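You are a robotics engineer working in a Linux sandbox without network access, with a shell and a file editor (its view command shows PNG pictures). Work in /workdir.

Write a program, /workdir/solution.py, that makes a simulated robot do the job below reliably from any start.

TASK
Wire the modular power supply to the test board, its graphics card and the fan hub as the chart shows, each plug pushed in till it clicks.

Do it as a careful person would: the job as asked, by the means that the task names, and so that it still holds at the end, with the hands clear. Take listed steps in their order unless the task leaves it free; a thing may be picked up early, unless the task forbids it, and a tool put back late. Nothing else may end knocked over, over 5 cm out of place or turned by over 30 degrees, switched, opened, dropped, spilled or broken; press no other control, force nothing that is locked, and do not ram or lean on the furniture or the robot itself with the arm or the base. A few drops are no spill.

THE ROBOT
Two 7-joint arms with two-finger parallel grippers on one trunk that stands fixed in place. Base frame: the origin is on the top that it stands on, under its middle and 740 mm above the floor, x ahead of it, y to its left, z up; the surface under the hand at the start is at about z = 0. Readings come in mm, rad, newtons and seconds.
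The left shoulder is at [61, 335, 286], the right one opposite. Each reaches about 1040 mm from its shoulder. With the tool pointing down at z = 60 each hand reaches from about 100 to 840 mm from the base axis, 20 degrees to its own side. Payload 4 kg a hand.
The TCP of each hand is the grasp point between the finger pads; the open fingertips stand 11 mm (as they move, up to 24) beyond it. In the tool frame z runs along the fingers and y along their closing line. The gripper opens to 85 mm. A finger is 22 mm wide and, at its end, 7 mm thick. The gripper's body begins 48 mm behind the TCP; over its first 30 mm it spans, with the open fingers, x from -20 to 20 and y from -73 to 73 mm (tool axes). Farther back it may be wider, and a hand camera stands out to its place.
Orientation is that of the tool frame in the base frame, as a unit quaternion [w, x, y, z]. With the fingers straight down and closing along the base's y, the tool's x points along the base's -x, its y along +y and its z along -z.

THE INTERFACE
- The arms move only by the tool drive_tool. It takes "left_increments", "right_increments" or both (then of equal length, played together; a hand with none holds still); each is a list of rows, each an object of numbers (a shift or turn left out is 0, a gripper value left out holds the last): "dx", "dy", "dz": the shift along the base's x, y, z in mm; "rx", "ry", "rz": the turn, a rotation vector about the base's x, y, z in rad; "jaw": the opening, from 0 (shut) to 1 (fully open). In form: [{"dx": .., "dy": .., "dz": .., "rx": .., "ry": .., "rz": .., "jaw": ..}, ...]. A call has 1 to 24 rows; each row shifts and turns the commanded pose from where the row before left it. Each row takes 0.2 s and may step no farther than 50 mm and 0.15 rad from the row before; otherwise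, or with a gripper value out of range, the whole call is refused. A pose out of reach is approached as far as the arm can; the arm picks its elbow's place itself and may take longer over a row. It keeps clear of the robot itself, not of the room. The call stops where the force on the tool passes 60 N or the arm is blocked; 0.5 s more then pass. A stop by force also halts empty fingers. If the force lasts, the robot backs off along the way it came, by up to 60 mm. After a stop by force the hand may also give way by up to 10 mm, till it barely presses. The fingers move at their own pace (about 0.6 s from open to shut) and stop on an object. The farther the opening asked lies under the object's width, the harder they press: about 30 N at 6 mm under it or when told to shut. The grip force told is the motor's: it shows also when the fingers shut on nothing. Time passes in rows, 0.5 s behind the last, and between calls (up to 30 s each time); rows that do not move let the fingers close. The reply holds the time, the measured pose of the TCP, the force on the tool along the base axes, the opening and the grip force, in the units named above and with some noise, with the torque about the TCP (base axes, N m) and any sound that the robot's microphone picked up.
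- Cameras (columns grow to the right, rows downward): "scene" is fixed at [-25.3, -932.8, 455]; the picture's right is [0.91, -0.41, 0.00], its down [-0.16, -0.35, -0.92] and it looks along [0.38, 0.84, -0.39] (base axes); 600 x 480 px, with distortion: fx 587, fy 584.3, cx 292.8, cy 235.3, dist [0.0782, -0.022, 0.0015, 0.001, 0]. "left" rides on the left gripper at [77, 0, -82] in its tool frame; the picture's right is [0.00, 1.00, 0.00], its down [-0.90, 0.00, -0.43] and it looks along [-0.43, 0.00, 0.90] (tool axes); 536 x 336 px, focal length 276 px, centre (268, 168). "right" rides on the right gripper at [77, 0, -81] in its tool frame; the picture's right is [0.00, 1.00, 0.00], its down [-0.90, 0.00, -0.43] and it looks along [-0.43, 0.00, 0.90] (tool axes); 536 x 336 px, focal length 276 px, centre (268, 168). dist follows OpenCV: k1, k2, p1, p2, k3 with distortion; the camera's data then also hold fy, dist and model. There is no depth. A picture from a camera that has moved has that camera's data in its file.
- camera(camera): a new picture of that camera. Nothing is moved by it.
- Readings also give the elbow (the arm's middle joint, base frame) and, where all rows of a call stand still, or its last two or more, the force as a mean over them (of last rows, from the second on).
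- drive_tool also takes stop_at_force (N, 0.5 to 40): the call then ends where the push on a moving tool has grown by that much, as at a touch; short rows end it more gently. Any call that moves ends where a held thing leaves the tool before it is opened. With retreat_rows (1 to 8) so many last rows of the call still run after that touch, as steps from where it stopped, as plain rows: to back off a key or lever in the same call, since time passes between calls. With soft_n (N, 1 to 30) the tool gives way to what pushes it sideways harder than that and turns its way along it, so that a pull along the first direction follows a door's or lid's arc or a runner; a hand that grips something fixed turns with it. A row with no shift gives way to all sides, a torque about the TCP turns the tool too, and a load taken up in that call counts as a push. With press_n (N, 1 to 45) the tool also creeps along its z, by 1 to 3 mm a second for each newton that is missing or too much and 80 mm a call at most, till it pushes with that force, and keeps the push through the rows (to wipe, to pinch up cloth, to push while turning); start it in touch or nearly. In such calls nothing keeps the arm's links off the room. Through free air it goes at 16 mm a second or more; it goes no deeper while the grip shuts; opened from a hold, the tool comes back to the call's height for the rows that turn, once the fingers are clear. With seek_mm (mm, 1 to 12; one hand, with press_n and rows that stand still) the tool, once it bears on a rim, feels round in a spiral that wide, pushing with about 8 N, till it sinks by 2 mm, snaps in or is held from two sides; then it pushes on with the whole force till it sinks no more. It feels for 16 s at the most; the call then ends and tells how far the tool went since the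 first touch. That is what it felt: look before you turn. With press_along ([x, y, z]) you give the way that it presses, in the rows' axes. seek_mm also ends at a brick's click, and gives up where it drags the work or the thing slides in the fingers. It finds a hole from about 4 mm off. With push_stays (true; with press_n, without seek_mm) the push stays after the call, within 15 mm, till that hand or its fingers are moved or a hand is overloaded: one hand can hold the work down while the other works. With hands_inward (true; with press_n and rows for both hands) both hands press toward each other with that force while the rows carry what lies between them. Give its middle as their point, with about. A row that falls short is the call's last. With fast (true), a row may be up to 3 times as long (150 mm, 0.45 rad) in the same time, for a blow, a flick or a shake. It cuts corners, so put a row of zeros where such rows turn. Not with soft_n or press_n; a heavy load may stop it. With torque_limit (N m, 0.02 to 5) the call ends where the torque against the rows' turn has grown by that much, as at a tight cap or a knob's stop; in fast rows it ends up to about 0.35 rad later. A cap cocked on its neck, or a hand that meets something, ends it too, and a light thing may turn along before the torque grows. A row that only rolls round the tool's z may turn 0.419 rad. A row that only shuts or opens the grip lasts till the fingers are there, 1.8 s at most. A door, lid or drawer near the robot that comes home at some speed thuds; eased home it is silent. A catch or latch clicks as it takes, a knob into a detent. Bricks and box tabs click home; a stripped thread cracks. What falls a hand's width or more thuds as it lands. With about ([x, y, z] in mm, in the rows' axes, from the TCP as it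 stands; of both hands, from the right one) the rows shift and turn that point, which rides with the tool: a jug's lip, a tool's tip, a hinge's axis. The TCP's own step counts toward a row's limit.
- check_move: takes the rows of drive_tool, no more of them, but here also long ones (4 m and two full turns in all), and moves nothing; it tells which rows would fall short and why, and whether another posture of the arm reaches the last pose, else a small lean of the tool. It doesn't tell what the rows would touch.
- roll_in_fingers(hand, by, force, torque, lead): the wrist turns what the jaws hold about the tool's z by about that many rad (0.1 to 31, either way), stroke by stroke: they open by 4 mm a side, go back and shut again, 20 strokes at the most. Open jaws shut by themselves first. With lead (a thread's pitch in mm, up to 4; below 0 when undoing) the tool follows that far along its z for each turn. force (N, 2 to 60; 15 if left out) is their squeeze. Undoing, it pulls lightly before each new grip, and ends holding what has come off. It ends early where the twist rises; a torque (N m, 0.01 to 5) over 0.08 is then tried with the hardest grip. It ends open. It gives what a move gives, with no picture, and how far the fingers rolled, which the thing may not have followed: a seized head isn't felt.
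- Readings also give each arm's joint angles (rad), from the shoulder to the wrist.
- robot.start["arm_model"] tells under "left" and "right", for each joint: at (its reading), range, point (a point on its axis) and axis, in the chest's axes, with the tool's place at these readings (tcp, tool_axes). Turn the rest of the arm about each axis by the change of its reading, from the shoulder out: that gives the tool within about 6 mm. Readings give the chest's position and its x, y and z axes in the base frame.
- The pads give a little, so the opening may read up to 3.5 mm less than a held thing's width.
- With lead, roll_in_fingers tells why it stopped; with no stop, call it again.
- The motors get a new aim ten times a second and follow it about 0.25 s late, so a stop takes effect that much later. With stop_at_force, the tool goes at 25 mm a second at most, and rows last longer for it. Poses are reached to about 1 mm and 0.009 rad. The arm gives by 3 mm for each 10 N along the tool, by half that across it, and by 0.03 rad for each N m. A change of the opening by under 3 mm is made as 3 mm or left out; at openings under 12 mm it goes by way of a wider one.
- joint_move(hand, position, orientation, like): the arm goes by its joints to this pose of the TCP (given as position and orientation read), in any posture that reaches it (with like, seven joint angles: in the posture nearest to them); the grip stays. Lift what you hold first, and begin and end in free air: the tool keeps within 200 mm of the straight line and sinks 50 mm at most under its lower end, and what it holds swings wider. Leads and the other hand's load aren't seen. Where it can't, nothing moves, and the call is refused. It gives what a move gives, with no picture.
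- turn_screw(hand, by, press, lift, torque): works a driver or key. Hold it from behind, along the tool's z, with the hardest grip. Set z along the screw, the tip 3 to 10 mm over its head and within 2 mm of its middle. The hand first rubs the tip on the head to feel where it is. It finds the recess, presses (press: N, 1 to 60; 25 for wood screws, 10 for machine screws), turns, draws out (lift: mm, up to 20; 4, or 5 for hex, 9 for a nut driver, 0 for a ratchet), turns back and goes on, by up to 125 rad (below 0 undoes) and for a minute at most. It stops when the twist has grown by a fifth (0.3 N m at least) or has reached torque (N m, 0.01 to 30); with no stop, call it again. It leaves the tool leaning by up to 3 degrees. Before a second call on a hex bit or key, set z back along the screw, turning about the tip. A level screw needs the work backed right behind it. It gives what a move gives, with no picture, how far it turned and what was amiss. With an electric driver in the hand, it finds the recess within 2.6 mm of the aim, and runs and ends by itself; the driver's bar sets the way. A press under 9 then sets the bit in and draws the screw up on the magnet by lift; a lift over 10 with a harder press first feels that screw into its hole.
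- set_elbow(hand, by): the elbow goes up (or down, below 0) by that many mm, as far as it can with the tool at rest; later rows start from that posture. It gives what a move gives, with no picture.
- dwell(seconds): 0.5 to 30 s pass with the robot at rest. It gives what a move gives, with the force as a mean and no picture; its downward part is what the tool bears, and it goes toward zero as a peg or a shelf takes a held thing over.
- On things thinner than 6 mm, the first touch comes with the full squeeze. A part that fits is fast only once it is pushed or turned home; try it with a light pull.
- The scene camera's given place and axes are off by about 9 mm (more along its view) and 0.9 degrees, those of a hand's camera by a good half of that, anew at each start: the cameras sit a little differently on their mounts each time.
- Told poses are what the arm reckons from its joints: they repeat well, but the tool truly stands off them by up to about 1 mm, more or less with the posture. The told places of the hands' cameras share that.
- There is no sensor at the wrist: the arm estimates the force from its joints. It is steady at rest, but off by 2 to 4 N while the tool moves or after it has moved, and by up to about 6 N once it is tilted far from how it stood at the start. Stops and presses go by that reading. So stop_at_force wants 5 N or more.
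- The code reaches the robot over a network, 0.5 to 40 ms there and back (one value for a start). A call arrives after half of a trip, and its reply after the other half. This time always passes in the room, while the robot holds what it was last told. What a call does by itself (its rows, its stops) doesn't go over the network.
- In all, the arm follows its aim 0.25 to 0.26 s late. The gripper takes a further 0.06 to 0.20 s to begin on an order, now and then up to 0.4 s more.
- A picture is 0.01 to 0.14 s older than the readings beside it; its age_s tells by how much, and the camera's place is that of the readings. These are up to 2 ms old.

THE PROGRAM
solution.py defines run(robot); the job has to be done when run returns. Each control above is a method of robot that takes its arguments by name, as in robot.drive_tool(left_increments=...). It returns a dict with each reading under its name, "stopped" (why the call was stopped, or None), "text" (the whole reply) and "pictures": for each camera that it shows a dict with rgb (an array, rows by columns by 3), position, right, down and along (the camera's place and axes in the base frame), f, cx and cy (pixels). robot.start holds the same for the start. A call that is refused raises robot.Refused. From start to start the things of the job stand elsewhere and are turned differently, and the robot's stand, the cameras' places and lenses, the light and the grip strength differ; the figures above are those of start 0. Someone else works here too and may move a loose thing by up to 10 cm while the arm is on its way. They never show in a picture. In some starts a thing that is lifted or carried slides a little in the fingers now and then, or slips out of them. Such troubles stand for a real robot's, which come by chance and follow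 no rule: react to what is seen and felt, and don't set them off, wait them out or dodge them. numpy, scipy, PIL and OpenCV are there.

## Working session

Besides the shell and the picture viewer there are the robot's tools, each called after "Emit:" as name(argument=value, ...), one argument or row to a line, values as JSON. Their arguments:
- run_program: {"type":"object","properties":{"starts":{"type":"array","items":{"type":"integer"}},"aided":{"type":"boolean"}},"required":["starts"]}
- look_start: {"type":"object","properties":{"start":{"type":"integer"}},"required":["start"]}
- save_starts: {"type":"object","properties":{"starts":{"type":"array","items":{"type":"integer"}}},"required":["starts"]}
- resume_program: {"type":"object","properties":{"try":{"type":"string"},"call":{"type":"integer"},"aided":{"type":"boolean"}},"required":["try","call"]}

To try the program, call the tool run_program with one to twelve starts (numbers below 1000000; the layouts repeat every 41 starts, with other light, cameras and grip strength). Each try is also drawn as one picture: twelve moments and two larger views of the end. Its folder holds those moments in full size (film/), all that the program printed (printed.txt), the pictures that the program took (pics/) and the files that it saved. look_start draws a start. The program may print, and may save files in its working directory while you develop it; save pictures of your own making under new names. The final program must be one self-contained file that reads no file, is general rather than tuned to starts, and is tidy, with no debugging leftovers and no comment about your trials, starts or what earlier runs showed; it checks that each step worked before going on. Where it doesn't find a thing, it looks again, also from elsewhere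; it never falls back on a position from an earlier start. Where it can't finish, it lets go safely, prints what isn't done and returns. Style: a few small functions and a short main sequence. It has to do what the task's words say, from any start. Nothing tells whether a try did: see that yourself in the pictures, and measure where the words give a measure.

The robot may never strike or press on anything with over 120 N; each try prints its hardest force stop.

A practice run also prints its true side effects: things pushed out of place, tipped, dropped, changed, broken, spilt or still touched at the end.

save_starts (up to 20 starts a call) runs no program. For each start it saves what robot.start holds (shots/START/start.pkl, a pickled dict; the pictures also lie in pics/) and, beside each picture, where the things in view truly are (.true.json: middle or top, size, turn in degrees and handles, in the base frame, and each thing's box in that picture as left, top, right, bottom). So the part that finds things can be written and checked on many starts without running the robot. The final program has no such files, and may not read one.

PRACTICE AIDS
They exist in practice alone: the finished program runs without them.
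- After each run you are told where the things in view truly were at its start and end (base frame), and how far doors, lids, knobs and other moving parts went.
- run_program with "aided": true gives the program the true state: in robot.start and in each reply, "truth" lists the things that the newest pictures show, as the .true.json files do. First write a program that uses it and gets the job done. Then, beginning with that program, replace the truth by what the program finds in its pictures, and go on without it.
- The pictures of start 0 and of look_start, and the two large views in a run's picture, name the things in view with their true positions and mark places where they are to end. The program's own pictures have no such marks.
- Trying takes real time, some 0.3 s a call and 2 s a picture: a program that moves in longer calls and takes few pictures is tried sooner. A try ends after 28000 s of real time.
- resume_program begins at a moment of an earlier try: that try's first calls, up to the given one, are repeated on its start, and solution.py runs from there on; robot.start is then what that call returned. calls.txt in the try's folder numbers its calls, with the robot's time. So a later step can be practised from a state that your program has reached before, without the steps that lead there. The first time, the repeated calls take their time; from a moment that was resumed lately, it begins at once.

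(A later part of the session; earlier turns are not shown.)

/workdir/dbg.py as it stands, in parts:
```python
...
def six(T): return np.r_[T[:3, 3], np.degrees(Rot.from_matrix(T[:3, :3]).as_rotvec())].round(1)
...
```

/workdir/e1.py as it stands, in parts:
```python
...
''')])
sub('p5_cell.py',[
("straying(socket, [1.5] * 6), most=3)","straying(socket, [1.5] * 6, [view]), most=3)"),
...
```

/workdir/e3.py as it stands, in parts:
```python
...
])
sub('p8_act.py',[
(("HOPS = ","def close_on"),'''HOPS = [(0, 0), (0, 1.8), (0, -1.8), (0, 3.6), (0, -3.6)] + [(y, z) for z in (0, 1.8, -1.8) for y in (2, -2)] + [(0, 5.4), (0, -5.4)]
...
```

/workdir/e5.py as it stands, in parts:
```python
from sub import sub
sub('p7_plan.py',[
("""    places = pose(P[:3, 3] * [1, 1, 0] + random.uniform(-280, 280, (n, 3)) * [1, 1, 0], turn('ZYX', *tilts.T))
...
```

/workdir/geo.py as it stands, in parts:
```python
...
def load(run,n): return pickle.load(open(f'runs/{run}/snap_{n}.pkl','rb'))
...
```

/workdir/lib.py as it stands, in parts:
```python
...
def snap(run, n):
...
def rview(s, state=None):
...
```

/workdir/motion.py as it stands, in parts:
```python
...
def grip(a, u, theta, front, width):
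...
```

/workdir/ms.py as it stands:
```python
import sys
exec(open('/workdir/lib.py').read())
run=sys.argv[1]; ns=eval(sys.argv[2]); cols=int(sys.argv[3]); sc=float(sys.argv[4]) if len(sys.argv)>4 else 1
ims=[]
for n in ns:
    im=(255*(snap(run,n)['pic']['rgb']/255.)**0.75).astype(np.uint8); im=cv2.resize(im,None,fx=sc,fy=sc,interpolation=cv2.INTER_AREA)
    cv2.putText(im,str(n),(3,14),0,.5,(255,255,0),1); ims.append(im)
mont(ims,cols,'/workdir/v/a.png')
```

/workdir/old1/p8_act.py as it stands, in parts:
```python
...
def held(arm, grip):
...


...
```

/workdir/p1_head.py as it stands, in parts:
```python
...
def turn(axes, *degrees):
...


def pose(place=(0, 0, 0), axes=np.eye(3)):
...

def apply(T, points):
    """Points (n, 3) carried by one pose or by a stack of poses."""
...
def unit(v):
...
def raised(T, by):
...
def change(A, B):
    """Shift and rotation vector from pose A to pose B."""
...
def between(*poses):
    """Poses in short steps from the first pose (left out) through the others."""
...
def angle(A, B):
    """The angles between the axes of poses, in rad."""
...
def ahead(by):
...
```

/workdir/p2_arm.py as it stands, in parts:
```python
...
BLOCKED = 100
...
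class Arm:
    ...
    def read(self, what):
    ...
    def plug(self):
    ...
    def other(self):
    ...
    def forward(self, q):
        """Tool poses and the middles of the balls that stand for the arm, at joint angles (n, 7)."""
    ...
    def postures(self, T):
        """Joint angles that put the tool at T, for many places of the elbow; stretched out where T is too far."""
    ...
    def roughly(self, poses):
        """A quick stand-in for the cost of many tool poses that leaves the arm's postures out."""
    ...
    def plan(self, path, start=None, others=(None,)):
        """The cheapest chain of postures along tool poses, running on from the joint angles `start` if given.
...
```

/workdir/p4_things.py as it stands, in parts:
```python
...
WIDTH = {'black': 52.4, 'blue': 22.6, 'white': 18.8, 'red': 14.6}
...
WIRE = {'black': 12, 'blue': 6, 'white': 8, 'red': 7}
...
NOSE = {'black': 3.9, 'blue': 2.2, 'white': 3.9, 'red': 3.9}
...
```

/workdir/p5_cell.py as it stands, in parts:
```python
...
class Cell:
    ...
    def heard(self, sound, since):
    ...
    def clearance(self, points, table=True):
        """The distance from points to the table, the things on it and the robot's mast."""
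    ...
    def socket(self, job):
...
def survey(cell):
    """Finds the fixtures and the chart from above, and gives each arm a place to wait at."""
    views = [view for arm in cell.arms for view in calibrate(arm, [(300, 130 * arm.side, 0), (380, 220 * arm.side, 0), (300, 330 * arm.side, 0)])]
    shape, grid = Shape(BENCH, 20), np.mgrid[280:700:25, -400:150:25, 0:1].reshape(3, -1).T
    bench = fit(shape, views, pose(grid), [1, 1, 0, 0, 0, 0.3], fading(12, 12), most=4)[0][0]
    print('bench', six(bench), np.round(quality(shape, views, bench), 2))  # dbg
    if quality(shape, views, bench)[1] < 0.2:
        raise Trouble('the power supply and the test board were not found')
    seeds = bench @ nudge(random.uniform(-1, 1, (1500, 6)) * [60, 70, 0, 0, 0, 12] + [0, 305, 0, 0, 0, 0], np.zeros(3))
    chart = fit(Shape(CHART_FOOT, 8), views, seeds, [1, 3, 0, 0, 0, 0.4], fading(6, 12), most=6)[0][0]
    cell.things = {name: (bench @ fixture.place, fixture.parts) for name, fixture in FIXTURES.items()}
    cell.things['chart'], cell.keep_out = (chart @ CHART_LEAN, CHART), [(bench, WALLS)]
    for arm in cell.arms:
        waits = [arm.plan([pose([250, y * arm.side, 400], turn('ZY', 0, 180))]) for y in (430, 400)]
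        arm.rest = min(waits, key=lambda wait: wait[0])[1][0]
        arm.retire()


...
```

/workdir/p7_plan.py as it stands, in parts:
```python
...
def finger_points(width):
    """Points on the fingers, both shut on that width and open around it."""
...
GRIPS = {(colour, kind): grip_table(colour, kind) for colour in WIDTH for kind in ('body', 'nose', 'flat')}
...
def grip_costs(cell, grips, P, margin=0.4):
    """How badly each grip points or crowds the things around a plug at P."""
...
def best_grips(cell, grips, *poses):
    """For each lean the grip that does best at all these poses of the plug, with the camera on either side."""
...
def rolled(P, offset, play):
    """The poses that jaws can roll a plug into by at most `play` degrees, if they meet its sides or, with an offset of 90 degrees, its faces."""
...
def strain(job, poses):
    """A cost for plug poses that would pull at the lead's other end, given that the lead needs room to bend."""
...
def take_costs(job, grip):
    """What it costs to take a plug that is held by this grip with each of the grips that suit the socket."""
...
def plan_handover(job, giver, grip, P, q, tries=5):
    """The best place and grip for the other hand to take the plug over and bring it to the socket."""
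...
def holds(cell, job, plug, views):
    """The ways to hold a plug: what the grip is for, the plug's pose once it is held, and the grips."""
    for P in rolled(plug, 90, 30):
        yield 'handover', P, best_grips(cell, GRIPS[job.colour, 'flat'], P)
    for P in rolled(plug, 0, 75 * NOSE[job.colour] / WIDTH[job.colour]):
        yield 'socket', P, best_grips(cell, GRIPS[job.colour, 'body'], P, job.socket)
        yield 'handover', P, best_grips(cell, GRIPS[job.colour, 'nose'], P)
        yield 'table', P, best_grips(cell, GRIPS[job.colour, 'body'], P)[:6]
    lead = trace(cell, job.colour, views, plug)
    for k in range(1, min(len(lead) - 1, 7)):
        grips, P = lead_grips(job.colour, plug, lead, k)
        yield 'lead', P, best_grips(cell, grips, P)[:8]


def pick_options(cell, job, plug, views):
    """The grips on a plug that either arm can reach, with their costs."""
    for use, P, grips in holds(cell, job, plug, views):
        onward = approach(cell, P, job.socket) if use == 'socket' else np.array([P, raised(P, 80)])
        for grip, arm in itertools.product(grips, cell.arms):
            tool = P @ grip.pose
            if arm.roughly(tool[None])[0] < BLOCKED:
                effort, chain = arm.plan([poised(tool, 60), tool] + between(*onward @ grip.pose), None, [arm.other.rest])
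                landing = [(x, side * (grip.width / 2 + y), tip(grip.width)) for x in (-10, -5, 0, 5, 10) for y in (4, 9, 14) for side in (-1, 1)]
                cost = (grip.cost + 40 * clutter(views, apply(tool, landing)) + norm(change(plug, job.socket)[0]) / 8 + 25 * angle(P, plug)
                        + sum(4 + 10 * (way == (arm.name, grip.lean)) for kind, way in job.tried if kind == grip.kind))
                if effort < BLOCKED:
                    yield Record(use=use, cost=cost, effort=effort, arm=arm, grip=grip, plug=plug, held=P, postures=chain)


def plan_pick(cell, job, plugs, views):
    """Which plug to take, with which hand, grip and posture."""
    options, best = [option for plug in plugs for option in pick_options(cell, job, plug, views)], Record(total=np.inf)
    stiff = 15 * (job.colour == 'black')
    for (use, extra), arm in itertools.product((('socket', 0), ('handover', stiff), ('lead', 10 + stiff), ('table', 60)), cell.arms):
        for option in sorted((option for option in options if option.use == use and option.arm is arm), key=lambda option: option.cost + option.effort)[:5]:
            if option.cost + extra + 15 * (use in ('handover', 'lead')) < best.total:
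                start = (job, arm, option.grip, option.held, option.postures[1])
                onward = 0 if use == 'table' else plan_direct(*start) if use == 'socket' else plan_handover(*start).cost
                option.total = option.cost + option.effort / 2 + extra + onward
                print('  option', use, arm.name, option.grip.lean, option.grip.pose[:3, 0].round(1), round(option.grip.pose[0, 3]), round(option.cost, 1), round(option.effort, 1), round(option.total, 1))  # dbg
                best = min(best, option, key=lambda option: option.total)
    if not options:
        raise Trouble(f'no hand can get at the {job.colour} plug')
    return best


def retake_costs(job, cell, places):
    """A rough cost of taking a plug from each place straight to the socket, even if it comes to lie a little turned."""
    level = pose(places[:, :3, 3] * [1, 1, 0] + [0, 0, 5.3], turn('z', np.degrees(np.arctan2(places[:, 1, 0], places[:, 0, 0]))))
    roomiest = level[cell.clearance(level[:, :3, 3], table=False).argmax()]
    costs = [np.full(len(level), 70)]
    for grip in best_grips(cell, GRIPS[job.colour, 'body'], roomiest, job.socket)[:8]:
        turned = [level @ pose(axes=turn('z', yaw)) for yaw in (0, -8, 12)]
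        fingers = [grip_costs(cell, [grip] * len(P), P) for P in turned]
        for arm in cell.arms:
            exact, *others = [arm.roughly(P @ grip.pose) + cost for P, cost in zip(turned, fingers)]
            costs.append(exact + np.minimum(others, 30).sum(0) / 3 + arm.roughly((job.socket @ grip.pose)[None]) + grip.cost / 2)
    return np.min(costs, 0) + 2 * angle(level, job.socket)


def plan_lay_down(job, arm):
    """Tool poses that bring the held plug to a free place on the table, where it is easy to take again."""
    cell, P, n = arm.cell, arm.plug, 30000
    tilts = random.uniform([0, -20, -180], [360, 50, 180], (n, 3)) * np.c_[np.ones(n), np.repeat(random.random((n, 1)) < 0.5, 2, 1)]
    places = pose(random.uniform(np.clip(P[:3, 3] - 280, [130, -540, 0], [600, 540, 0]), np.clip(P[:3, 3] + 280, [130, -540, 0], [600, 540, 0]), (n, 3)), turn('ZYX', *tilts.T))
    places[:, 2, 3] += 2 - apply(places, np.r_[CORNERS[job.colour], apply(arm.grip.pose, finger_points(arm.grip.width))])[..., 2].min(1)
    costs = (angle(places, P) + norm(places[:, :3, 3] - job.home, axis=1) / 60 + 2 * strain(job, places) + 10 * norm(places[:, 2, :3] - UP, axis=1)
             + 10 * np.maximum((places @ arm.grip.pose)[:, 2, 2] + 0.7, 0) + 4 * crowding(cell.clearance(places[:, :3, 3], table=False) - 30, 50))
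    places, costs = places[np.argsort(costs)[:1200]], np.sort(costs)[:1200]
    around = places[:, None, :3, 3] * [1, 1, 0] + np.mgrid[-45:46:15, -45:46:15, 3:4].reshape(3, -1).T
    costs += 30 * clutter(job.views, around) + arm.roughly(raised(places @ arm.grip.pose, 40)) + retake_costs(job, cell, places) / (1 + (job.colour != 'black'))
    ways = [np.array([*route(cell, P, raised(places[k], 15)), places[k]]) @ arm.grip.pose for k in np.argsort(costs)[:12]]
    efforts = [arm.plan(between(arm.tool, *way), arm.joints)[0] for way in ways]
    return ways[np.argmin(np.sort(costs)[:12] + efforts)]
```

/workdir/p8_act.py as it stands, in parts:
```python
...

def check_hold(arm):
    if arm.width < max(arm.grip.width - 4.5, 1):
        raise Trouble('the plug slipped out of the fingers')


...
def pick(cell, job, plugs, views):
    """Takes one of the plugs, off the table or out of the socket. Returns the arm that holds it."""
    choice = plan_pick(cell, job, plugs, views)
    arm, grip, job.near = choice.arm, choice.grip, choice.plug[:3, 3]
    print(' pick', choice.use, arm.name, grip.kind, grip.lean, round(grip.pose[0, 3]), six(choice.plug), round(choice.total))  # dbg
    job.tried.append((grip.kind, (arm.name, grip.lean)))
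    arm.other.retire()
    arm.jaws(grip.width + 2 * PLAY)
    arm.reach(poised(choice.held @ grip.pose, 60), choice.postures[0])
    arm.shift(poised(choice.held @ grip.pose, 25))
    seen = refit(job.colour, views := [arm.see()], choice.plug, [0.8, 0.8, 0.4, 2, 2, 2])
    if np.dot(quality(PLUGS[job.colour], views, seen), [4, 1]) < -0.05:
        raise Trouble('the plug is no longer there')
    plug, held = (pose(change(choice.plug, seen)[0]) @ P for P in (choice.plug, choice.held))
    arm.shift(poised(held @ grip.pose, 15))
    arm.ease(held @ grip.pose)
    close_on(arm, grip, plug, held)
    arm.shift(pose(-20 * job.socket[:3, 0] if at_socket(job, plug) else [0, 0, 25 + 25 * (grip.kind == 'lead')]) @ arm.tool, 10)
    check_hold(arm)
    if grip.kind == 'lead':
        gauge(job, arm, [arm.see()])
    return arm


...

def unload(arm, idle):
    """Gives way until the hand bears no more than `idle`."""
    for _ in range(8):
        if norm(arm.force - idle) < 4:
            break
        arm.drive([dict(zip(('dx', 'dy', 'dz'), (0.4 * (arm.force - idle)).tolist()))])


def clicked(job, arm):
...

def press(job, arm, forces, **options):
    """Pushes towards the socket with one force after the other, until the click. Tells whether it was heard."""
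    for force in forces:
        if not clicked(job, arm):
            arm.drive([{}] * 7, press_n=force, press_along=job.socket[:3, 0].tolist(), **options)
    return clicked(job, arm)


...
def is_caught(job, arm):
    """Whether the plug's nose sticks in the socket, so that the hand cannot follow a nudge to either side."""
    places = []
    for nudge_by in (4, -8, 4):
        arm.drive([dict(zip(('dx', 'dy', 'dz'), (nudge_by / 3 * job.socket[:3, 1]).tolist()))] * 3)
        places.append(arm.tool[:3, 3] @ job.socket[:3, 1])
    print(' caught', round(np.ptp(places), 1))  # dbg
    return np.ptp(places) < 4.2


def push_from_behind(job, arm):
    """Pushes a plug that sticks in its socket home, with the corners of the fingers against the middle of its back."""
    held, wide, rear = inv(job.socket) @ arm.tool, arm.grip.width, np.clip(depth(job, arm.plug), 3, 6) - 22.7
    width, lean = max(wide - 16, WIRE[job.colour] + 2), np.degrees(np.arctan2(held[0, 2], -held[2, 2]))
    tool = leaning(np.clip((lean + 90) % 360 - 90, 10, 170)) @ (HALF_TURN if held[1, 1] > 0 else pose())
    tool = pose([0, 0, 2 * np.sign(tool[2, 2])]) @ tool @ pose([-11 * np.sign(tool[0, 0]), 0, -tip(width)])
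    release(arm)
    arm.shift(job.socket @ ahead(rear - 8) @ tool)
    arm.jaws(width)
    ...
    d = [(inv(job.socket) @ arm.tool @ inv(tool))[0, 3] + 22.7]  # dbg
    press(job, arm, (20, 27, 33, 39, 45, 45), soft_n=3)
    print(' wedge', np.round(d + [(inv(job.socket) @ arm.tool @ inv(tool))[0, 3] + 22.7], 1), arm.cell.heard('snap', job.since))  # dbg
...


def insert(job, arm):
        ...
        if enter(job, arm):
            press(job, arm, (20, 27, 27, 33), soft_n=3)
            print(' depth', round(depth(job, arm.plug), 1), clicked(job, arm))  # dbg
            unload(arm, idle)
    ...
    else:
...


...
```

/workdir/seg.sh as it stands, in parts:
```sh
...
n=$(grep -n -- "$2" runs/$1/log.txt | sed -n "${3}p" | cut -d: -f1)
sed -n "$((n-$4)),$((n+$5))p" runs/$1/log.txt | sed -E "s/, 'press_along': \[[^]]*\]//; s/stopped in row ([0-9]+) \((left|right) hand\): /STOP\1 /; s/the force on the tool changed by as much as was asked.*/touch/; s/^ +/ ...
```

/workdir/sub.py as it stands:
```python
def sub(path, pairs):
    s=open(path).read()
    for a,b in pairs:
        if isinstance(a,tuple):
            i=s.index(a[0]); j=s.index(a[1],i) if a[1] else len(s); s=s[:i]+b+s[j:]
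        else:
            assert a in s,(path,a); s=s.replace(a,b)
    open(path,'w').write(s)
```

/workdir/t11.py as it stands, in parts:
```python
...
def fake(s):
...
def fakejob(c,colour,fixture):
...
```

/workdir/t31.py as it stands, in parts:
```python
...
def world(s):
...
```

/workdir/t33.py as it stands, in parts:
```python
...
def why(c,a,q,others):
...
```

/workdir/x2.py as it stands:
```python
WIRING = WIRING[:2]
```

```bash
cd /workdir && for s in 3 25 12 10 0; do echo "== $s"; grep -E "press_n': (20|27|33|39|45)|^ rim|^ hop.* [2-9]\.[0-9] \[|^ depth|^ wedge" runs/023_start$s/log.txt | sed -E "s/, 'press_along': \[[^]]*\]//; s/^ +//; s/, /,/g; s/'//g; s/ +/ /g; s/,soft_n: 3//" | cut -c1-150; done
```

```text
== 3
rim -1.0
hop 0 0 4.5 [-0.1 0.7]
#88 dr l 164.4 [363.9,-57.6,49.9] F [-19.8,1.7,1.4] T [-0.24,0.19,0.23] w 52.4 36.6 {press_n: 20} {heard: snap}
depth 8.1 True
rim 0.4
hop 0 0 8.3 [-0.2 0.2]
depth 8.6 True
== 25
rim -0.6
hop 2 0 3.5 [ 0.3 -0.3]
#173 dr l 324.1 [263.0,-206.9,48.1] F [-19.4,3.0,1.7] T [-0.31,0.08,0.06] w 52.5 36.5 {press_n: 20} 
#174 dr l 326.0 [266.9,-207.3,47.7] F [-23.8,-0.2,0.1] T [-0.01,-0.12,0.26] w 52.5 36.9 {press_n: 27} {heard: snap}
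depth 9.4 True
rim -0.0
hop 0 0 2.8 [0.2 0.7]
#364 dr l 685.6 [247.4,-116.4,53.5] F [-3.1,3.3,20.2] T [0.06,-0.24,0.28] w 52.5 36.9 {press_n: 20} {heard: snap}
depth 9.1 True
== 12
rim -0.6
hop 2 1.8 3.5 [0.7 1.3]
#122 dr l 207.0 [310.4,-206.6,49.7] F [-20.5,2.1,1.6] T [-0.2,0.36,-0.17] w 52.4 38.7 {press_n: 20} 
#123 dr l 208.9 [311.6,-206.6,49.9] F [-25.9,2.0,2.3] T [-0.29,0.48,-0.17] w 52.4 38.9 {press_n: 27} 
#124 dr l 210.8 [311.7,-206.5,50.0] F [-27.6,1.8,1.5] T [-0.25,0.53,-0.16] w 52.4 38.4 {press_n: 27} 
#125 dr l 212.8 [317.8,-207.1,48.7] F [-31.7,1.3,1.8] T [0.12,0.5,0.08] w 52.4 38.6 {press_n: 33} {heard: snap}
depth 11.6 True
rim 1.0
hop 0 1.8 3.7 [0.1 5.2]
#251 dr l 457.8 [298.6,-130.2,55.6] F [-0.9,-2.6,19.0] T [0.41,0.27,0.04] w 52.4 38.5 {press_n: 20} 
#252 dr l 459.7 [298.6,-130.5,55.1] F [-1.8,-1.6,25.4] T [0.64,0.38,0.07] w 52.4 38.4 {press_n: 27} 
#253 dr l 461.7 [298.7,-131.5,54.1] F [-1.0,-2.1,26.7] T [0.67,0.38,0.03] w 52.4 38.5 {press_n: 27} 
#254 dr l 463.3 [300.7,-130.9,41.4] F [-0.2,-0.9,2.2] T [-0.23,-0.15,0.26] w 0.0 25.0 {press_n: 33} stopped in row 6 (left hand): the held thing left 
depth 20.5 False
== 10
rim 0.5
hop 0 0 2.5 [0.4 0.6]
#83 dr r 147.0 [411.0,-106.9,50.3] F [-20.1,1.3,4.4] T [-0.07,0.3,-0.11] w 52.4 40.6 {press_n: 20} 
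#84 dr r 148.9 [417.7,-106.7,49.5] F [-25.1,0.0,2.8] T [-0.01,0.26,-0.06] w 52.4 40.8 {press_n: 27} {heard: snap}
depth 11.9 True
rim -0.1
hop 0 0 3.3 [-0.1 0.5]
#158 dr l 285.1 [396.4,-22.4,56.7] F [-1.0,-1.5,18.8] T [0.21,0.07,0.14] w 52.4 41.2 {press_n: 20} 
#159 dr l 287.0 [396.5,-22.4,50.7] F [-2.5,0.4,25.5] T [0.12,-0.02,0.18] w 52.4 40.4 {press_n: 27} 
#160 dr l 288.9 [396.6,-22.5,50.2] F [-2.5,0.2,25.3] T [0.16,-0.02,0.21] w 52.4 40.9 {press_n: 27} 
#161 dr l 290.9 [396.6,-22.5,47.1] F [-2.0,1.6,31.2] T [0.25,0.03,0.21] w 52.4 40.7 {press_n: 33} 
depth 14.9 False
#172 dr l 304.5 [396.4,0.9,67.1] F [-0.7,6.1,14.7] T [-0.06,-0.17,0.2] w 36.5 1.7 {press_n: 20} 
#173 dr l 306.4 [395.9,4.6,61.5] F [0.1,4.3,23.3] T [-0.34,-0.16,0.32] w 36.5 1.1 {press_n: 27} 
#174 dr l 308.3 [396.6,6.2,57.9] F [-1.2,4.6,34.2] T [-0.46,0.12,0.26] w 36.7 2.5 {press_n: 33} 
#175 dr l 310.2 [396.4,6.3,57.0] F [-0.3,3.7,39.6] T [-0.46,-0.09,0.27] w 37.3 3.8 {press_n: 39} 
#176 dr l 312.1 [396.5,6.5,56.3] F [-0.8,2.4,44.2] T [-0.47,-0.01,0.36] w 34.8 10.5 {press_n: 45} 
#177 dr l 314.0 [396.5,6.9,55.8] F [-0.8,2.8,45.1] T [-0.48,-0.04,0.21] w 34.3 7.8 {press_n: 45} 
wedge [ 2.9 24. ] 0
rim -0.6
hop 0 0 2.6 [0.2 0.4]
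#429 dr l 770.9 [397.0,-13.6,54.7] F [0.8,-1.1,12.9] T [-0.09,0.0,0.24] w 52.4 40.3 {press_n: 20} {heard: snap}
depth 8.1 True
== 0
rim 5.3
hop 0 3.6 3.7 [-1. 3.4]
#100 dr r 173.3 [360.4,-157.1,46.2] F [-19.3,-0.4,-1.2] T [-0.05,0.05,-0.14] w 52.4 29.5 {press_n: 20} 
#101 dr r 175.2 [364.9,-157.4,46.8] F [-26.7,-1.3,0.5] T [-0.07,0.31,-0.01] w 52.4 29.7 {press_n: 27} {heard: snap}
depth 14.4 True
rim 0.1
hop 0 0 2.7 [-0.1 0.3]
#254 dr l 483.4 [347.3,-71.0,56.2] F [-2.0,-2.7,18.7] T [0.27,0.04,-0.19] w 52.4 29.8 {press_n: 20} 
#255 dr l 485.3 [347.3,-71.4,55.3] F [-2.5,-0.9,26.2] T [0.31,0.24,-0.09] w 52.4 29.7 {press_n: 27} 
#256 dr l 487.2 [347.4,-71.5,55.3] F [-2.5,-0.9,26.1] T [0.29,0.22,-0.1] w 52.4 29.9 {press_n: 27} 
#257 dr l 489.1 [347.4,-71.5,52.4] F [-2.9,-0.2,30.8] T [0.38,0.04,0.09] w 52.4 30.3 {press_n: 33} 
depth 8.9 False
#268 dr l 502.7 [347.6,-50.6,69.0] F [-1.2,3.6,15.5] T [0.38,-0.05,-0.1] w 37.2 2.4 {press_n: 20} 
#269 dr l 504.7 [347.2,-45.7,59.9] F [-2.1,4.6,24.5] T [0.27,-0.06,-0.13] w 37.2 2.6 {press_n: 27} {heard: snap}
wedge [ 3.5 20.2] 1
```

```bash
cd /workdir && cat t11.py | head -30 && python3 - <<'E'
exec(open('lib.py').read())
for col in WIDTH:
    for lean in (0,20,30,40,50,60,70,90):
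        gs=[g for g in GRIPS[col,'body'] if g.lean==lean]
        P=pose([0,0,5.3])
        ok=[g for g in gs if apply(P@g.pose,finger_points(g.width))[:,2].min()>0.4]
        if ok: g=min(ok,key=lambda g:g.weak); print(col,lean,round(g.weak,1),end=' | ')
    print()
E
```

```text
from lib import *
def fake(s):
    c=Cell.__new__(Cell); c.last=dict(s['reading']); st=s['state']; th=st['things']
    if 'seated' in st: c.things,c.seated,c.keep_out=dict(th),dict(st['seated']),list(st['keep_out'])
    else:
        c.things={k:v for k,v in th.items() if isinstance(k,str) and k!='walls'}; c.seated={k:v for k,v in th.items() if isinstance(k,tuple)}; c.keep_out=[th['walls']]
        if len(c.seated)>=2: c.keep_out.append((th['power supply'][0],BLACK_LOOP))
    c.last['pictures']={n:dict(position=[0,0,0],right=[1,0,0],down=[0,1,0],along=[0,0,1]) for n in ('left','right')}
    c.left,c.right=c.arms=Arm(c,'left'),Arm(c,'right')
    for a in c.arms:
        a.lens=st['lens'][a.name]; a.tint=st['tint'][a.name]
        a.rest=st['rest'][a.name] if 'rest' in st else np.array([.8,-.3,.5,2,.1,1.4,2.7] if a.side>0 else [-1.4,.6,-2.3,2,.4,1.6,2.2])
    for a in c.arms:
        if 'seated' not in st: a.rest=min([a.plan([pose([250,y*a.side,400],turn('ZY',0,180))]) for y in (430,400)],key=lambda w:w[0])[1][0]
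    return c
def fakejob(c,colour,fixture):
    j=Record(colour=colour,fixture=fixture,tried=[],attempts=1,vain_searches=0,since=0,home=np.array([330.,-300 if colour in('black','blue') else 300,0])); j.socket=c.socket(j)
    j.anchor=next((T for (_,k),(T,_) in c.seated.items() if k==colour),None); j.takes=best_grips(c,GRIPS[colour,'body'],j.socket); return j
black 0 6.7 | black 20 7.8 | black 30 8.5 | black 40 8.5 | black 50 8.7 | black 60 10.1 | black 70 13.2 | black 90 21.2 | 
blue 0 3.8 | blue 20 4.5 | blue 30 4.9 | blue 40 5.0 | blue 50 5.1 | blue 60 5.0 | blue 70 4.8 | blue 90 5.5 | 
white 0 3.8 | white 20 4.5 | white 30 4.9 | white 40 5.0 | white 50 5.1 | white 60 5.0 | white 70 4.8 | white 90 5.5 | 
red 0 3.8 | red 20 4.5 | red 30 4.9 | red 40 5.0 | red 50 5.1 | red 60 5.0 | red 70 4.8 | red 90 5.5 | 
```

```bash
cd /workdir && python3 - <<'E'
from sub import sub
sub('p7_plan.py',[
("for P in rolled(plug, 0, 75 * NOSE[job.colour] / WIDTH[job.colour]):","for P in rolled(plug, 0, 75 * NOSE[job.colour] / WIDTH[job.colour] * (job.colour != 'black')):"),
("""                        + sum(4 + 10""","""                        + (use == 'socket') * (20 + WIDTH[job.colour] / 2) * abs(P[2, 0] - job.socket[2, 0])
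                        + sum(4 + 10"""),
("(('socket', 0), ('handover', stiff), ('lead', 10 + stiff), ('table', 60))","(('socket', 0), ('handover', 0), ('lead', 10 + stiff), ('table', 60))"),
])
E
cat > t38.py <<'E'
from t11 import *
import io,contextlib
def cases(run):
    L=open(f'runs/{run}/log.txt').read().split('\n'); N=[k for k in pickle.load(open(f'runs/{run}/notes.pkl','rb')) if k[1]=='plug']; job=None
    for l in L:
        if l.startswith('    #') and ' snap ' in l: last=int(l.split()[2])
        if l.startswith(' JOB'): job=l.split()
        if l.startswith(' pick') or 'no hand can' in l:
            Ps=[k[3] for k in N if k[0]==last]
            if Ps: yield job,last,Ps
def setup(run,job,last):
    c=fake(snap(run,last)); j=fakejob(c,job[1],' '.join(job[2:4])); return c,j,[rview(snap(run,n)) for n in (last-1,last)]
if __name__=='__main__':
  for run in sys.argv[2:]:
    for job,last,Ps in cases(run):
        if not ' '.join(job[1:]).startswith(sys.argv[1]): continue
        c,j,vs=setup(run,job,last); t=time.time(); buf=io.StringIO()
        try:
            with contextlib.redirect_stdout(buf): o=plan_pick(c,j,Ps,vs)
            print(run,job[1:],last,'->',o.use,o.arm.name,o.grip.kind,o.grip.lean,'cost',round(o.cost),round(o.effort),round(o.total),six(o.plug).round(),f'{time.time()-t:.0f}s',flush=True)
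            if o.use=='table': print(buf.getvalue())
        except Trouble as e: print(run,job,e)
E
python3 t38.py "black test board 0" 023_start3 023_start25 023_start12 023_start10 023_start0 019_start9 019_start17 019_start3
```

```text
023_start3 ['black', 'test', 'board', '0'] 21 -> handover right nose 0 cost 43 3 74 [ 313. -184.    6.   -2.    1.  -18.] 5s
023_start25 ['black', 'test', 'board', '0'] 30 -> table left body -10 cost 36 11 102 [ 236. -319.    5.    1.    4.  -11.] 3s
  option handover left 10 [1.  0.  0.2] 12 40.8 10.5 146.1
  option handover left 10 [-1.  -0.  -0.2] 12 40.8 13.3 147.5
  option lead left -15 [-1.   0.   0.3] -28 36.9 7.0 165.5
  option lead left -15 [-1.   0.   0.3] -38 35.9 8.3 165.0
  option lead left 0 [ 1. -0.  0.] -53 34.1 13.4 165.8
  option lead left 0 [ 1.  0. -0.] -63 34.9 15.0 167.4
  option lead left -15 [-1.   0.   0.3] -48 35.8 14.7 168.2
  option lead right -15 [-1.   0.   0.3] -28 36.9 13.8 168.8
  option table left -10 [-1.  -0.   0.2] -6 36.1 11.0 101.6

023_start12 ['black', 'test', 'board', '0'] 21 -> table right body -10 cost 36 7 100 [ 288. -324.    5.    0.    2.  -19.] 5s
  option handover left 20 [-0.9 -0.  -0.3] 8 41.4 10.1 146.4
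  option handover left 20 [0.9 0.  0.3] 8 41.4 10.5 102.0
  option handover left 10 [1.  0.  0.2] 12 41.2 13.3 147.9
  option handover left 10 [-1.  -0.  -0.2] 12 41.2 13.6 148.0
  option lead left 0 [ 1.  0. -0.] -53 38.4 8.3 167.6
  option lead left 0 [ 1. -0. -0.] -43 36.7 10.1 166.7
  option lead left 0 [-1. -0.  0.] -43 36.7 10.5 166.9
  option lead left 0 [ 1. -0. -0.] -63 40.1 7.2 168.7
  option lead left -15 [-1.   0.   0.3] -37 41.2 6.6 169.5
  option lead right -15 [-1.   0.   0.3] -37 41.2 6.8 116.8
  option lead right -15 [-1.   0.   0.3] -27 43.7 4.4 119.3
  option lead right -15 [ 1.  -0.  -0.3] -27 43.7 9.0 118.8
  option lead right -15 [ 1.  -0.  -0.3] -37 41.2 12.3 172.3
  option table left 10 [-1.  -0.  -0.2] -7 36.2 9.4 100.9
  option table left 0 [-1. -0.  0.] -6 35.6 11.3 101.2
  option table right -10 [-1.  -0.   0.2] -8 36.5 6.5 99.8

023_start10 ['black', 'test', 'board', '0'] 21 -> handover right nose 0 cost 45 4 79 [ 378. -253.    5.    2.    4.  -27.] 8s
023_start0 ['black', 'test', 'board', '0'] 21 -> handover right nose 0 cost 41 4 76 [ 323. -273.    5.    1.    4.  -17.] 6s
019_start9 ['black', 'test', 'board', '0'] 51 -> handover right nose -10 cost 45 6 94 [ 265. -285.    6.   -0.    1.  -18.] 6s
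019_start17 ['black', 'test', 'board', '0'] 27 -> handover right nose 0 cost 41 6 78 [ 380. -239.    7.    1.   -1.  -22.] 6s
019_start3 ['black', 'test', 'board', '0'] 51 -> handover right nose 0 cost 40 2 75 [ 324. -174.    6.    1.    5.  -17.] 7s
```

```bash
cd /workdir && cat > t39.py <<'E'
from t33 import *
import collections
print(collections.Counter((512+round(L[s][0]/50)*50,-143+round(L[s][1]/50)*50) for s in L))
for s in (25,21,12,9,37,0,3,10):
    c,th=world(s); B=c.things['power supply'][0]; print(s,B[:2,3])
    for col,fx in WIRING:
        j=fakejob(c,col,fx); out=f'  {col:5} {fx[:5]}'
        for a in c.arms:
            r=[]
            for g in j.takes:
                e,ch=a.plan([j.socket@ahead(-32)@g.pose,j.socket@g.pose],None,[a.other.rest]); r.append((round(e+g.cost),g.lean,why(c,a,ch[-1],a.other.rest)))
            r.sort(); out+=f' | {a.name[0]} {[x[:2] for x in r[:3]]}'+(r[0][2] if r[0][0]>25 else '')
        if s in (25,12,10) or col=='black' and fx[0]=='t': print(out)
E
python3 t39.py
```

```text
Counter({(512, -143): 23, (462, -193): 4, (462, -93): 3, (512, -93): 2, (512, -193): 2, (462, -143): 1, (412, -193): 1, (312, -293): 1, (362, -243): 1, (512, -43): 1, (412, -143): 1})
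25 [ 362. -243.]
  black power | l [(16, 0), (18, 10), (22, 0)] | r [(26, -10), (35, -10), (227, 0)]lim j3 0.16 q3 2.37 gap b9 2 ped 94
  black test  | l [(13, 120), (19, 60), (21, 120)] | r [(15, 120), (20, 120), (20, 130)]
  blue  power | l [(16, 0), (19, -10), (22, 0)] | r [(128, -10), (134, -10), (233, 0)]lim j3 0.10 q3 2.43 gap b9 2 ped 60
  blue  fan h | l [(8, 60), (10, 70), (11, 50)] | r [(18, 50), (27, 50), (133, 30)]
  white test  | l [(7, 80), (8, 90), (8, 90)] | r [(8, 90), (9, 100), (10, 80)]
  white power | l [(9, -20), (9, -10), (10, -30)] | r [(7, -20), (9, -30), (10, -10)]
  red   test  | l [(7, 100), (7, 100), (7, 110)] | r [(6, 100), (7, 90), (7, 110)]
  red   power | l [(9, -20), (9, -10), (11, -30)] | r [(8, -20), (9, -30), (16, -20)]
21 [ 312. -293.]
  black test  | l [(14, 120), (21, 130), (22, 120)] | r [(15, 120), (20, 120), (20, 130)]
12 [ 462. -193.]
  black power | l [(12, 10), (14, 0), (14, 20)] | r [(13, 0), (14, 10), (21, -10)]
  black test  | l [(13, 120), (17, 60), (18, 130)] | r [(14, 60), (15, 120), (19, 50)]
  blue  power | l [(10, 10), (11, 0), (11, 20)] | r [(10, 0), (16, -10), (18, 0)]
  blue  fan h | l [(7, 70), (7, 80), (8, 60)] | r [(8, 60), (8, 70), (11, 50)]
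  white test  | l [(7, 80), (8, 90), (8, 100)] | r [(8, 90), (9, 100), (10, 80)]
  white power | l [(8, -20), (8, -10), (8, 0)] | r [(6, -10), (6, 0), (7, -20)]
  red   test  | l [(6, 80), (6, 90), (6, 90)] | r [(6, 80), (6, 90), (6, 100)]
  red   power | l [(8, -10), (8, 0), (9, -20)] | r [(6, -10), (7, -20), (7, 0)]
9 [ 412. -193.]
  black test  | l [(13, 120), (18, 60), (21, 60)] | r [(15, 120), (20, 60), (20, 120)]
37 [ 412. -143.]
  black test  | l [(14, 60), (16, 120), (17, 50)] | r [(15, 120), (16, 60), (20, 120)]
0 [ 462. -193.]
  black test  | l [(13, 120), (17, 60), (18, 130)] | r [(14, 60), (15, 120), (19, 50)]
3 [462. -93.]
  black test  | l [(13, 60), (15, 120), (16, 50)] | r [(13, 60), (15, 120), (16, 50)]
10 [ 512. -143.]
  black power | l [(10, 10), (10, 20), (12, 0)] | r [(11, 10), (11, 20), (13, 0)]
  black test  | l [(14, 60), (14, 120), (17, 50)] | r [(13, 60), (15, 120), (16, 50)]
  blue  power | l [(7, 10), (7, 20), (9, 0)] | r [(7, 10), (8, 0), (16, 10)]
  blue  fan h | l [(6, 80), (6, 90), (6, 100)] | r [(6, 80), (7, 80), (8, 60)]
  white test  | l [(7, 80), (7, 90), (8, 100)] | r [(8, 90), (9, 100), (10, 80)]
  white power | l [(6, -10), (6, 0), (6, 10)] | r [(6, -10), (6, 0), (7, -20)]
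  red   test  | l [(5, 80), (5, 90), (5, 100)] | r [(6, 80), (6, 90), (6, 100)]
  red   power | l [(6, 0), (7, -10), (7, 10)] | r [(6, -10), (6, 0), (7, -20)]
```

```bash
cd /workdir && python3 - <<'E'
from sub import sub
sub('p7_plan.py',[
(("def retake_costs","def plan_lay_down"),'''def retake_costs(job, cell, places):
    """A rough cost of taking a plug from each place again, even if it comes to lie a little turned.

    For an upright socket it is taken by its nose, and best by the arm that its latch is to face."""
    level = pose(places[:, :3, 3] * [1, 1, 0] + [0, 0, 5.3], turn('z', np.degrees(np.arctan2(places[:, 1, 0], places[:, 0, 0]))))
    roomiest, upright = level[cell.clearance(level[:, :3, 3], table=False).argmax()], job.socket[2, 0] < -0.5
    grips = best_grips(cell, GRIPS[job.colour, 'nose'], roomiest) if upright else best_grips(cell, GRIPS[job.colour, 'body'], roomiest, job.socket)
    costs = [np.full(len(level), 70)]
    for grip in grips[:12]:
        turned = [level @ pose(axes=turn('z', yaw)) for yaw in (0, -8, 12)]
        fingers = [grip_costs(cell, [grip] * len(P), P) for P in turned]
        for arm in cell.arms:
            exact, *others = [arm.roughly(P @ grip.pose) + cost for P, cost in zip(turned, fingers)]
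            onward = 40 * max(0, -arm.side * job.socket[1, 2]) if upright else arm.roughly((job.socket @ grip.pose)[None])
            costs.append(exact + np.minimum(others, 30).sum(0) / 3 + onward + grip.cost / 2)
    return np.min(costs, 0) + 2 * angle(level, job.socket)


'''),
])
sub('p5_cell.py',[("for y in (430, 400)]","for y in ((430, 400) if arm.side > 0 else (580, 550))]")])
sub('p8_act.py',[
('''def press(job, arm, forces, **options):
    """Pushes towards the socket with one force after the other, until the click. Tells whether it was heard."""
    for force in forces:
        if not clicked(job, arm):
''','''def press(job, arm, forces, travel=8, **options):
    """Pushes towards the socket with one force after the other, until the click is heard or the hand has gone too far."""
    start = arm.tool
    for force in forces:
        if not clicked(job, arm) and norm(change(start, arm.tool)[0]) < travel:
'''),
("""**options)
    return clicked(job, arm)
""","""**options)
"""),
("press(job, arm, (20, 27, 33, 39, 45, 45), soft_n=3)","press(job, arm, (20, 27, 33, 39, 45, 45), 14, soft_n=3)"),
("            press(job, arm, (20, 27, 27, 33), soft_n=3)\n","            press(job, arm, (20, 26, 31), soft_n=3)\n"),
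("""            unload(arm, idle)
            if clicked(job, arm) or is_caught(job, arm):""","""            unload(arm, idle)
            if clicked(job, arm) or is_caught(job, arm):"""),
('''    places = []
    for nudge_by''','''    check_hold(arm)
    places = []
    for nudge_by'''),
])
E
cat t36.py | head -40; sed -i 's/for y in (430,400)/for y in ((430,400) if a.side>0 else (580,550))/' t31.py t11.py; sed -i "s/if 'seated' not in st: a.rest=min/if 1: a.rest=min/" t11.py
```

```text
# replay lay-down planning for the black plug
from t31 import *
for run,n in (('019_start3',48),('019_start9',48)):
  for s in ((3,25) if run[-1]=='3' else (9,37)):
    c,th=world(s); B=c.things['power supply'][0]; j0=fakejob(c,'black','power supply'); c.seated['power supply','black']=j0.socket,plug_parts('black')
    j=fakejob(c,'black','test board'); j.views=[]; lib.clutter=clutter=lambda v,p: np.zeros(p.shape[:-2]); lib.trace=lambda *a: np.zeros((1,3))
    P=B@pose([-140,-88,5.3],turn('z',-18)); t=time.time()
    with contextlib.redirect_stdout(io.StringIO()): o=plan_pick(c,j,[P],[])
    print(s,'pick',o.use,o.arm.name,o.grip.lean,round(o.total),f'{time.time()-t:.0f}s')
    if o.use=='table':
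        a=o.arm; e,ch=a.plan([raised(o.held@o.grip.pose,25)],o.postures[1]); q=ch[0]; T=a.forward(q)[0][0]
        c.last[a.name+'_joint angles']=q; c.last[a.name+'_position']=T[:3,3]; c.last[a.name+'_orientation']=np.roll(Rot.from_matrix(T[:3,:3]).as_quat(),1); a.grip=o.grip
        t=time.time(); way=plan_lay_down(j,a); L=way[-1]@inv(a.grip.pose); print('  lay',six(inv(B)@L).round(),strain(j,L[None]),f'{time.time()-t:.0f}s')
        c,_=world(s); c.seated['power supply','black']=j0.socket,plug_parts('black')
        for d in (-10,0,15):
            P=pose([*L[:2,3],5.3],turn('z',np.degrees(np.arctan2(L[1,0],L[0,0]))+d))
            with contextlib.redirect_stdout(io.StringIO()): o=plan_pick(c,j,[P],[])
            print('   ',d,o.use,o.arm.name,o.grip.lean,round(o.total))
```

```bash
cd /workdir && cat > t40.py <<'E'
from t38 import *
def put(c,a,q):
    T=a.forward(q)[0][0]; c.last[a.name+'_joint angles']=q; c.last[a.name+'_position']=T[:3,3]; c.last[a.name+'_orientation']=np.roll(Rot.from_matrix(T[:3,:3]).as_quat(),1)
for run in sys.argv[1:]:
    for job,last,Ps in cases(run):
        if ' '.join(job[1:])!='black test board 0': continue
        c,j,vs=setup(run,job,last); j.views=[rview(snap(run,n)) for n in (last-3,last-2)]; B=c.things['power supply'][0]
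        for a in c.arms: put(c,a,a.rest)
        with contextlib.redirect_stdout(io.StringIO()): o=plan_pick(c,j,Ps,vs)
        print(run,'pick',o.use,o.arm.name,o.grip.lean,round(o.total))
        if o.use!='table': continue
        a=o.arm; e,ch=a.plan([raised(o.held@o.grip.pose,25)],o.postures[1]); a.grip=o.grip
        for rep in range(2):
            put(c,a,ch[0]); way=plan_lay_down(j,a); L=way[-1]@inv(a.grip.pose); print('  lay',six(L).round(),'rel',six(inv(B)@L).round(),strain(j,L[None]),a.plan(between(a.tool,*way),a.joints)[0])
            put(c,a,a.rest)
            for d in (-10,0,15):
                P=pose([*L[:2,3],5.3],turn('z',np.degrees(np.arctan2(L[1,0],L[0,0]))+d))
                with contextlib.redirect_stdout(io.StringIO()): o2=plan_pick(c,j,[P],vs)
                print('   ',d,o2.use,o2.arm.name,o2.grip.kind,o2.grip.lean,round(o2.total),flush=True)
E
python3 t40.py 023_start25 023_start12
```

```text
023_start25 pick table left 0 98
  lay [ 201. -241.    7.   -0.   -0. -170.] rel [-161.    1.    7.   -0.   -0. -170.] [0.14] 3.20244569298861
    -10 table left body 0 88
    0 handover right nose 30 88
    15 table left body 0 88
  lay [ 202. -240.    7.   -0.    0. -142.] rel [-159.    2.    7.    0.    0. -142.] [0.] 2.7060772420135435
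    -10 handover right nose 30 83
    0 handover right nose 30 77
    15 table left body 0 87
023_start12 pick handover left 10 91
```

```bash
cd /workdir && for r in 023_start25 023_start12 019_start3 019_start9; do echo $r; grep -E "^ (laid|pick|JOB)" runs/$r/log.txt | awk '/JOB blue/{exit} {print}' | cut -c1-110; done; python3 ms.py 023_start12 "[18,19,24,25,26,27]" 3 0.7
```

```text
023_start25
 JOB black power supply 0
 pick socket left body 0 -12 [ 259.7 -319.7    5.2   -0.5    0.4   28.3] 39
 JOB black power supply 1
 pick socket left body -10 -11 [ 267.1 -334.5    5.3   -0.7   -0.    20.8] 48
 JOB black test board 0
 pick table left body -10 -6 [ 235.5 -318.7    5.5    1.4    3.6  -10.8] 102
 laid [ 176.1 -181.5    7.    -0.    -0.   -10.6]
 JOB black test board 1
 pick handover right nose -50 25 [ 191.1 -208.8   28.5   13.1  -11.8   -3.6] 87
 JOB black test board 2
 pick handover right nose -40 24 [ 190.9 -208.9   28.1   12.7  -12.3   -3.5] 87
023_start12
 JOB black power supply 0
 pick socket left body 0 -14 [ 311.  -272.1    5.2    0.5    2.1    1. ] 24
 JOB black test board 0
 pick table right body -10 -8 [ 288.1 -324.1    5.     0.4    1.7  -19.4] 100
 laid [ 235.7 -397.3   17.9   -6.6   25.   -79.4]
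 JOB black test board 1
 pick socket left body 60 -19 [ 235.2 -396.7    5.3    1.4    1.4  -57.2] 84
 JOB black test board 2
 JOB black test board 3
019_start3
 JOB black power supply 0
 pick socket right body 0 -14 [ 434.7 -250.     5.5   -0.2    0.7   20.1] 39
 JOB black power supply 1
 pick socket right body 10 -17 [355.8 -88.3   4.2   0.4   4.6 -18.8] 23
 JOB black test board 0
 pick table right body 0 -6 [ 323.7 -174.     6.3    1.3    4.9  -16.9] 96
 laid [ 317.5 -256.8   28.5  -28.5   11.7  -46.3]
 JOB black test board 1
 pick table left body 10 -10 [ 313.3 -241.3    5.6    2.7    4.5  -45.6] 109
 laid [ 415.7 -268.    20.5   10.1   -8.2  -25.2]
 JOB black test board 2
 pick socket left body 60 -20 [ 418.7 -261.3    4.9    0.3    0.   -17.3] 73
019_start9
 JOB black power supply 0
 pick socket left body -10 -11 [ 267.  -330.3    4.8   -1.2    0.6   26.6] 52
 laid [ 388.3 -387.8   26.5  -41.1    6.3   19. ]
 JOB black power supply 1
 pick socket right body 0 -14 [ 391.  -391.7    4.4   -0.6    1.4   16.8] 52
 JOB black test board 0
 pick table left body 10 -7 [ 264.7 -284.5    5.5   -0.5    1.4  -17.8] 100
 laid [ 351.1 -347.4   39.1  -41.2  -16.5    9.9]
 JOB black test board 1
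 pick socket left body 60 -20 [ 321.1 -353.     5.5    0.7    0.8  -34.4] 74
 JOB black test board 2
 pick socket left body 70 -19 [ 320.8 -353.1    5.2    0.4    0.1  -34.4] 81
```

View /workdir/v/a.png

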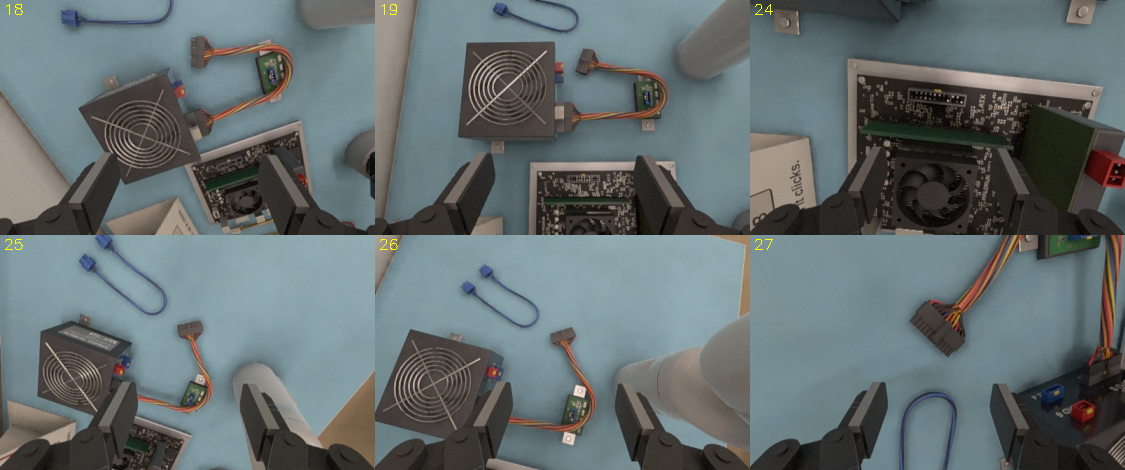

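```bash
cd /workdir && python3 - <<'E'
from sub import sub
sub('p7_plan.py',[
("""    places, costs = places[np.argsort(costs)[:1200]]""","""    sway = (places[:, :3, 3] - job.hinge) * [1, 1, 0]
    costs += (WIRE[job.colour] / 6) ** 4 * (norm(places[:, :3, 0] - unit(sway), axis=1) + np.maximum(1 - norm(sway, axis=1) / 90, 0))
    places, costs = places[np.argsort(costs)[:1200]]"""),
('''easy to take again."""
    cell, P, n''','''easy to take again.

    A stiff lead lets it lie only where it points away from the hinge, the point at which the lead bends."""
    cell, P, n'''),
])
sub('p8_act.py',[("    arm, grip, job.near = choice.arm, choice.grip, choice.plug[:3, 3]\n","    arm, grip, job.near, job.hinge = choice.arm, choice.grip, choice.plug[:3, 3], apply(choice.plug, [-100, 0, 0])\n")])
E
sed -i 's/a.grip=o.grip$/a.grip=o.grip; j.hinge=apply(o.plug,[-100,0,0])/' t40.py; python3 t40.py 023_start25 023_start12
```

```text
023_start25 pick table left 0 98
  lay [ 223. -360.    7.    0.    0.  -58.] rel [-138. -118.    7.    0.    0.  -58.] [0.] 4.091663213347068
    -10 table left body 0 102
    0 table left body 0 106
    15 table left body 0 114
  lay [ 231. -369.    7.    0.    0.  -58.] rel [-131. -126.    7.    0.    0.  -58.] [0.] 3.438861779081698
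    -10 table left body 0 103
    0 table left body 0 103
    15 table left body 0 106
023_start12 pick table left 0 98
  lay [ 249. -189.    7.    0.    0.   61.] rel [-163.   54.    7.   -0.    0.   61.] [0.] 1.5097368467251837
    -10 handover right nose -10 65
    0 handover right nose -10 67
    15 handover right nose -10 78
  lay [ 264. -286.    7.    0.    0.    3.] rel [-147.  -42.    7.    0.    0.    4.] [0.18] 1.2932420450294049
    -10 table left body -10 103
    0 table left body -10 104
    15 handover left nose 0 106
```

```bash
cd /workdir && cat > t41.py <<'E'
from t38 import *
from t33 import why
def put(c,a,q):
    T=a.forward(q)[0][0]; c.last[a.name+'_joint angles']=q; c.last[a.name+'_position']=T[:3,3]; c.last[a.name+'_orientation']=np.roll(Rot.from_matrix(T[:3,:3]).as_quat(),1)
for run in sys.argv[2:]:
    for job,last,Ps in cases(run):
        if not ' '.join(job[1:]).startswith(sys.argv[1]): continue
        c,j,vs=setup(run,job,last)
        for a in c.arms: put(c,a,a.rest)
        opts=sorted([o for P in Ps for o in pick_options(c,j,P,vs) if o.use in('handover','lead')],key=lambda o:o.cost+o.effort+25*(o.use=='lead'))
        print(run,job,[(g.lean,round(g.cost)) for g in j.takes])
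        for o in opts[:10]:
            out=f'{o.use} {o.arm.name} {o.grip.kind} {o.grip.lean} {o.grip.pose[0,0]:.0f} c{o.cost:.0f} e{o.effort:.0f} tk{take_costs(j,o.grip).min():.0f}:'
            for tries in (5,40):
                t=time.time(); p=plan_handover(j,o.arm,o.grip,o.held,o.postures[1],tries); out+=f' | {p.cost:.0f} {time.time()-t:.1f}s'
                if p.cost<BLOCKED: out+=f' {p.place[:3,3].round()} {Rot.from_matrix(p.place[:3,:3]).as_euler("ZYX",degrees=True).round()}'
            print(out,flush=True)
E
python3 t41.py "black test board 0" 023_start25 023_start12
```

```text
023_start25 ['JOB', 'black', 'test', 'board', '0'] [(50, 9), (50, 16), (130, 16), (130, 9), (40, 10), (40, 17), (140, 17), (140, 10), (20, 17), (20, 10), (160, 10), (160, 17), (30, 17), (30, 17), (60, 11), (60, 18), (120, 18), (120, 11), (150, 18), (150, 18)]
handover left nose 10 1 c41 e5 tk10: | 100 0.2s | 100 1.2s
handover left nose 0 1 c40 e8 tk10: | 100 0.3s | 100 1.3s
handover left nose 0 -1 c40 e9 tk10: | 100 0.3s | 100 1.1s
handover left nose 10 -1 c41 e8 tk10: | 100 0.2s | 100 1.2s
lead left lead 0 1 c34 e6 tk10: | 100 0.2s | 100 1.0s
lead left lead 0 1 c36 e4 tk11: | 100 0.2s | 100 1.2s
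lead left lead -15 -1 c35 e5 tk10: | 100 0.2s | 100 1.0s
lead left lead -15 -1 c36 e4 tk12: | 100 0.1s | 100 1.0s
lead left lead 0 1 c34 e7 tk10: | 100 0.2s | 100 0.9s
lead left lead -15 1 c38 e5 tk9: | 100 0.2s | 100 0.9s
023_start12 ['JOB', 'black', 'test', 'board', '0'] [(50, 9), (50, 16), (130, 16), (130, 9), (40, 10), (40, 17), (140, 17), (140, 10), (20, 17), (20, 10), (160, 10), (160, 17), (30, 17), (30, 17), (60, 11), (60, 18), (120, 18), (120, 11), (150, 18), (150, 18)]
handover left nose 10 1 c41 e6 tk10: | 100 0.2s | 100 1.1s
handover left nose 10 -1 c41 e6 tk10: | 49 0.2s [ 284. -188.   95.] [92. 53.  1.] | 59 1.5s [ 176. -233.  100.] [159.  45.  37.]
handover left nose 20 -1 c41 e9 tk10: | 100 0.3s | 48 1.6s [ 217. -195.   96.] [144.  67.  30.]
handover left nose 20 1 c41 e10 tk10: | 49 0.3s [ 282. -165.   99.] [ 81.  51. -23.] | 58 1.2s [ 186. -198.   97.] [154.  40.   7.]
lead left lead 0 1 c37 e3 tk10: | 100 0.2s | 100 1.1s
lead left lead 0 -1 c37 e4 tk10: | 100 0.3s | 100 1.2s
lead left lead 0 1 c39 e3 tk9: | 100 0.2s | 100 1.2s
lead left lead 0 1 c40 e3 tk11: | 100 0.2s | 100 1.1s
lead left lead 0 1 c40 e4 tk9: | 100 0.2s | 100 1.0s
lead left lead 0 -1 c40 e4 tk11: | 100 0.2s | 53 1.2s [ 221. -171.   91.] [116.  56.  16.]
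```

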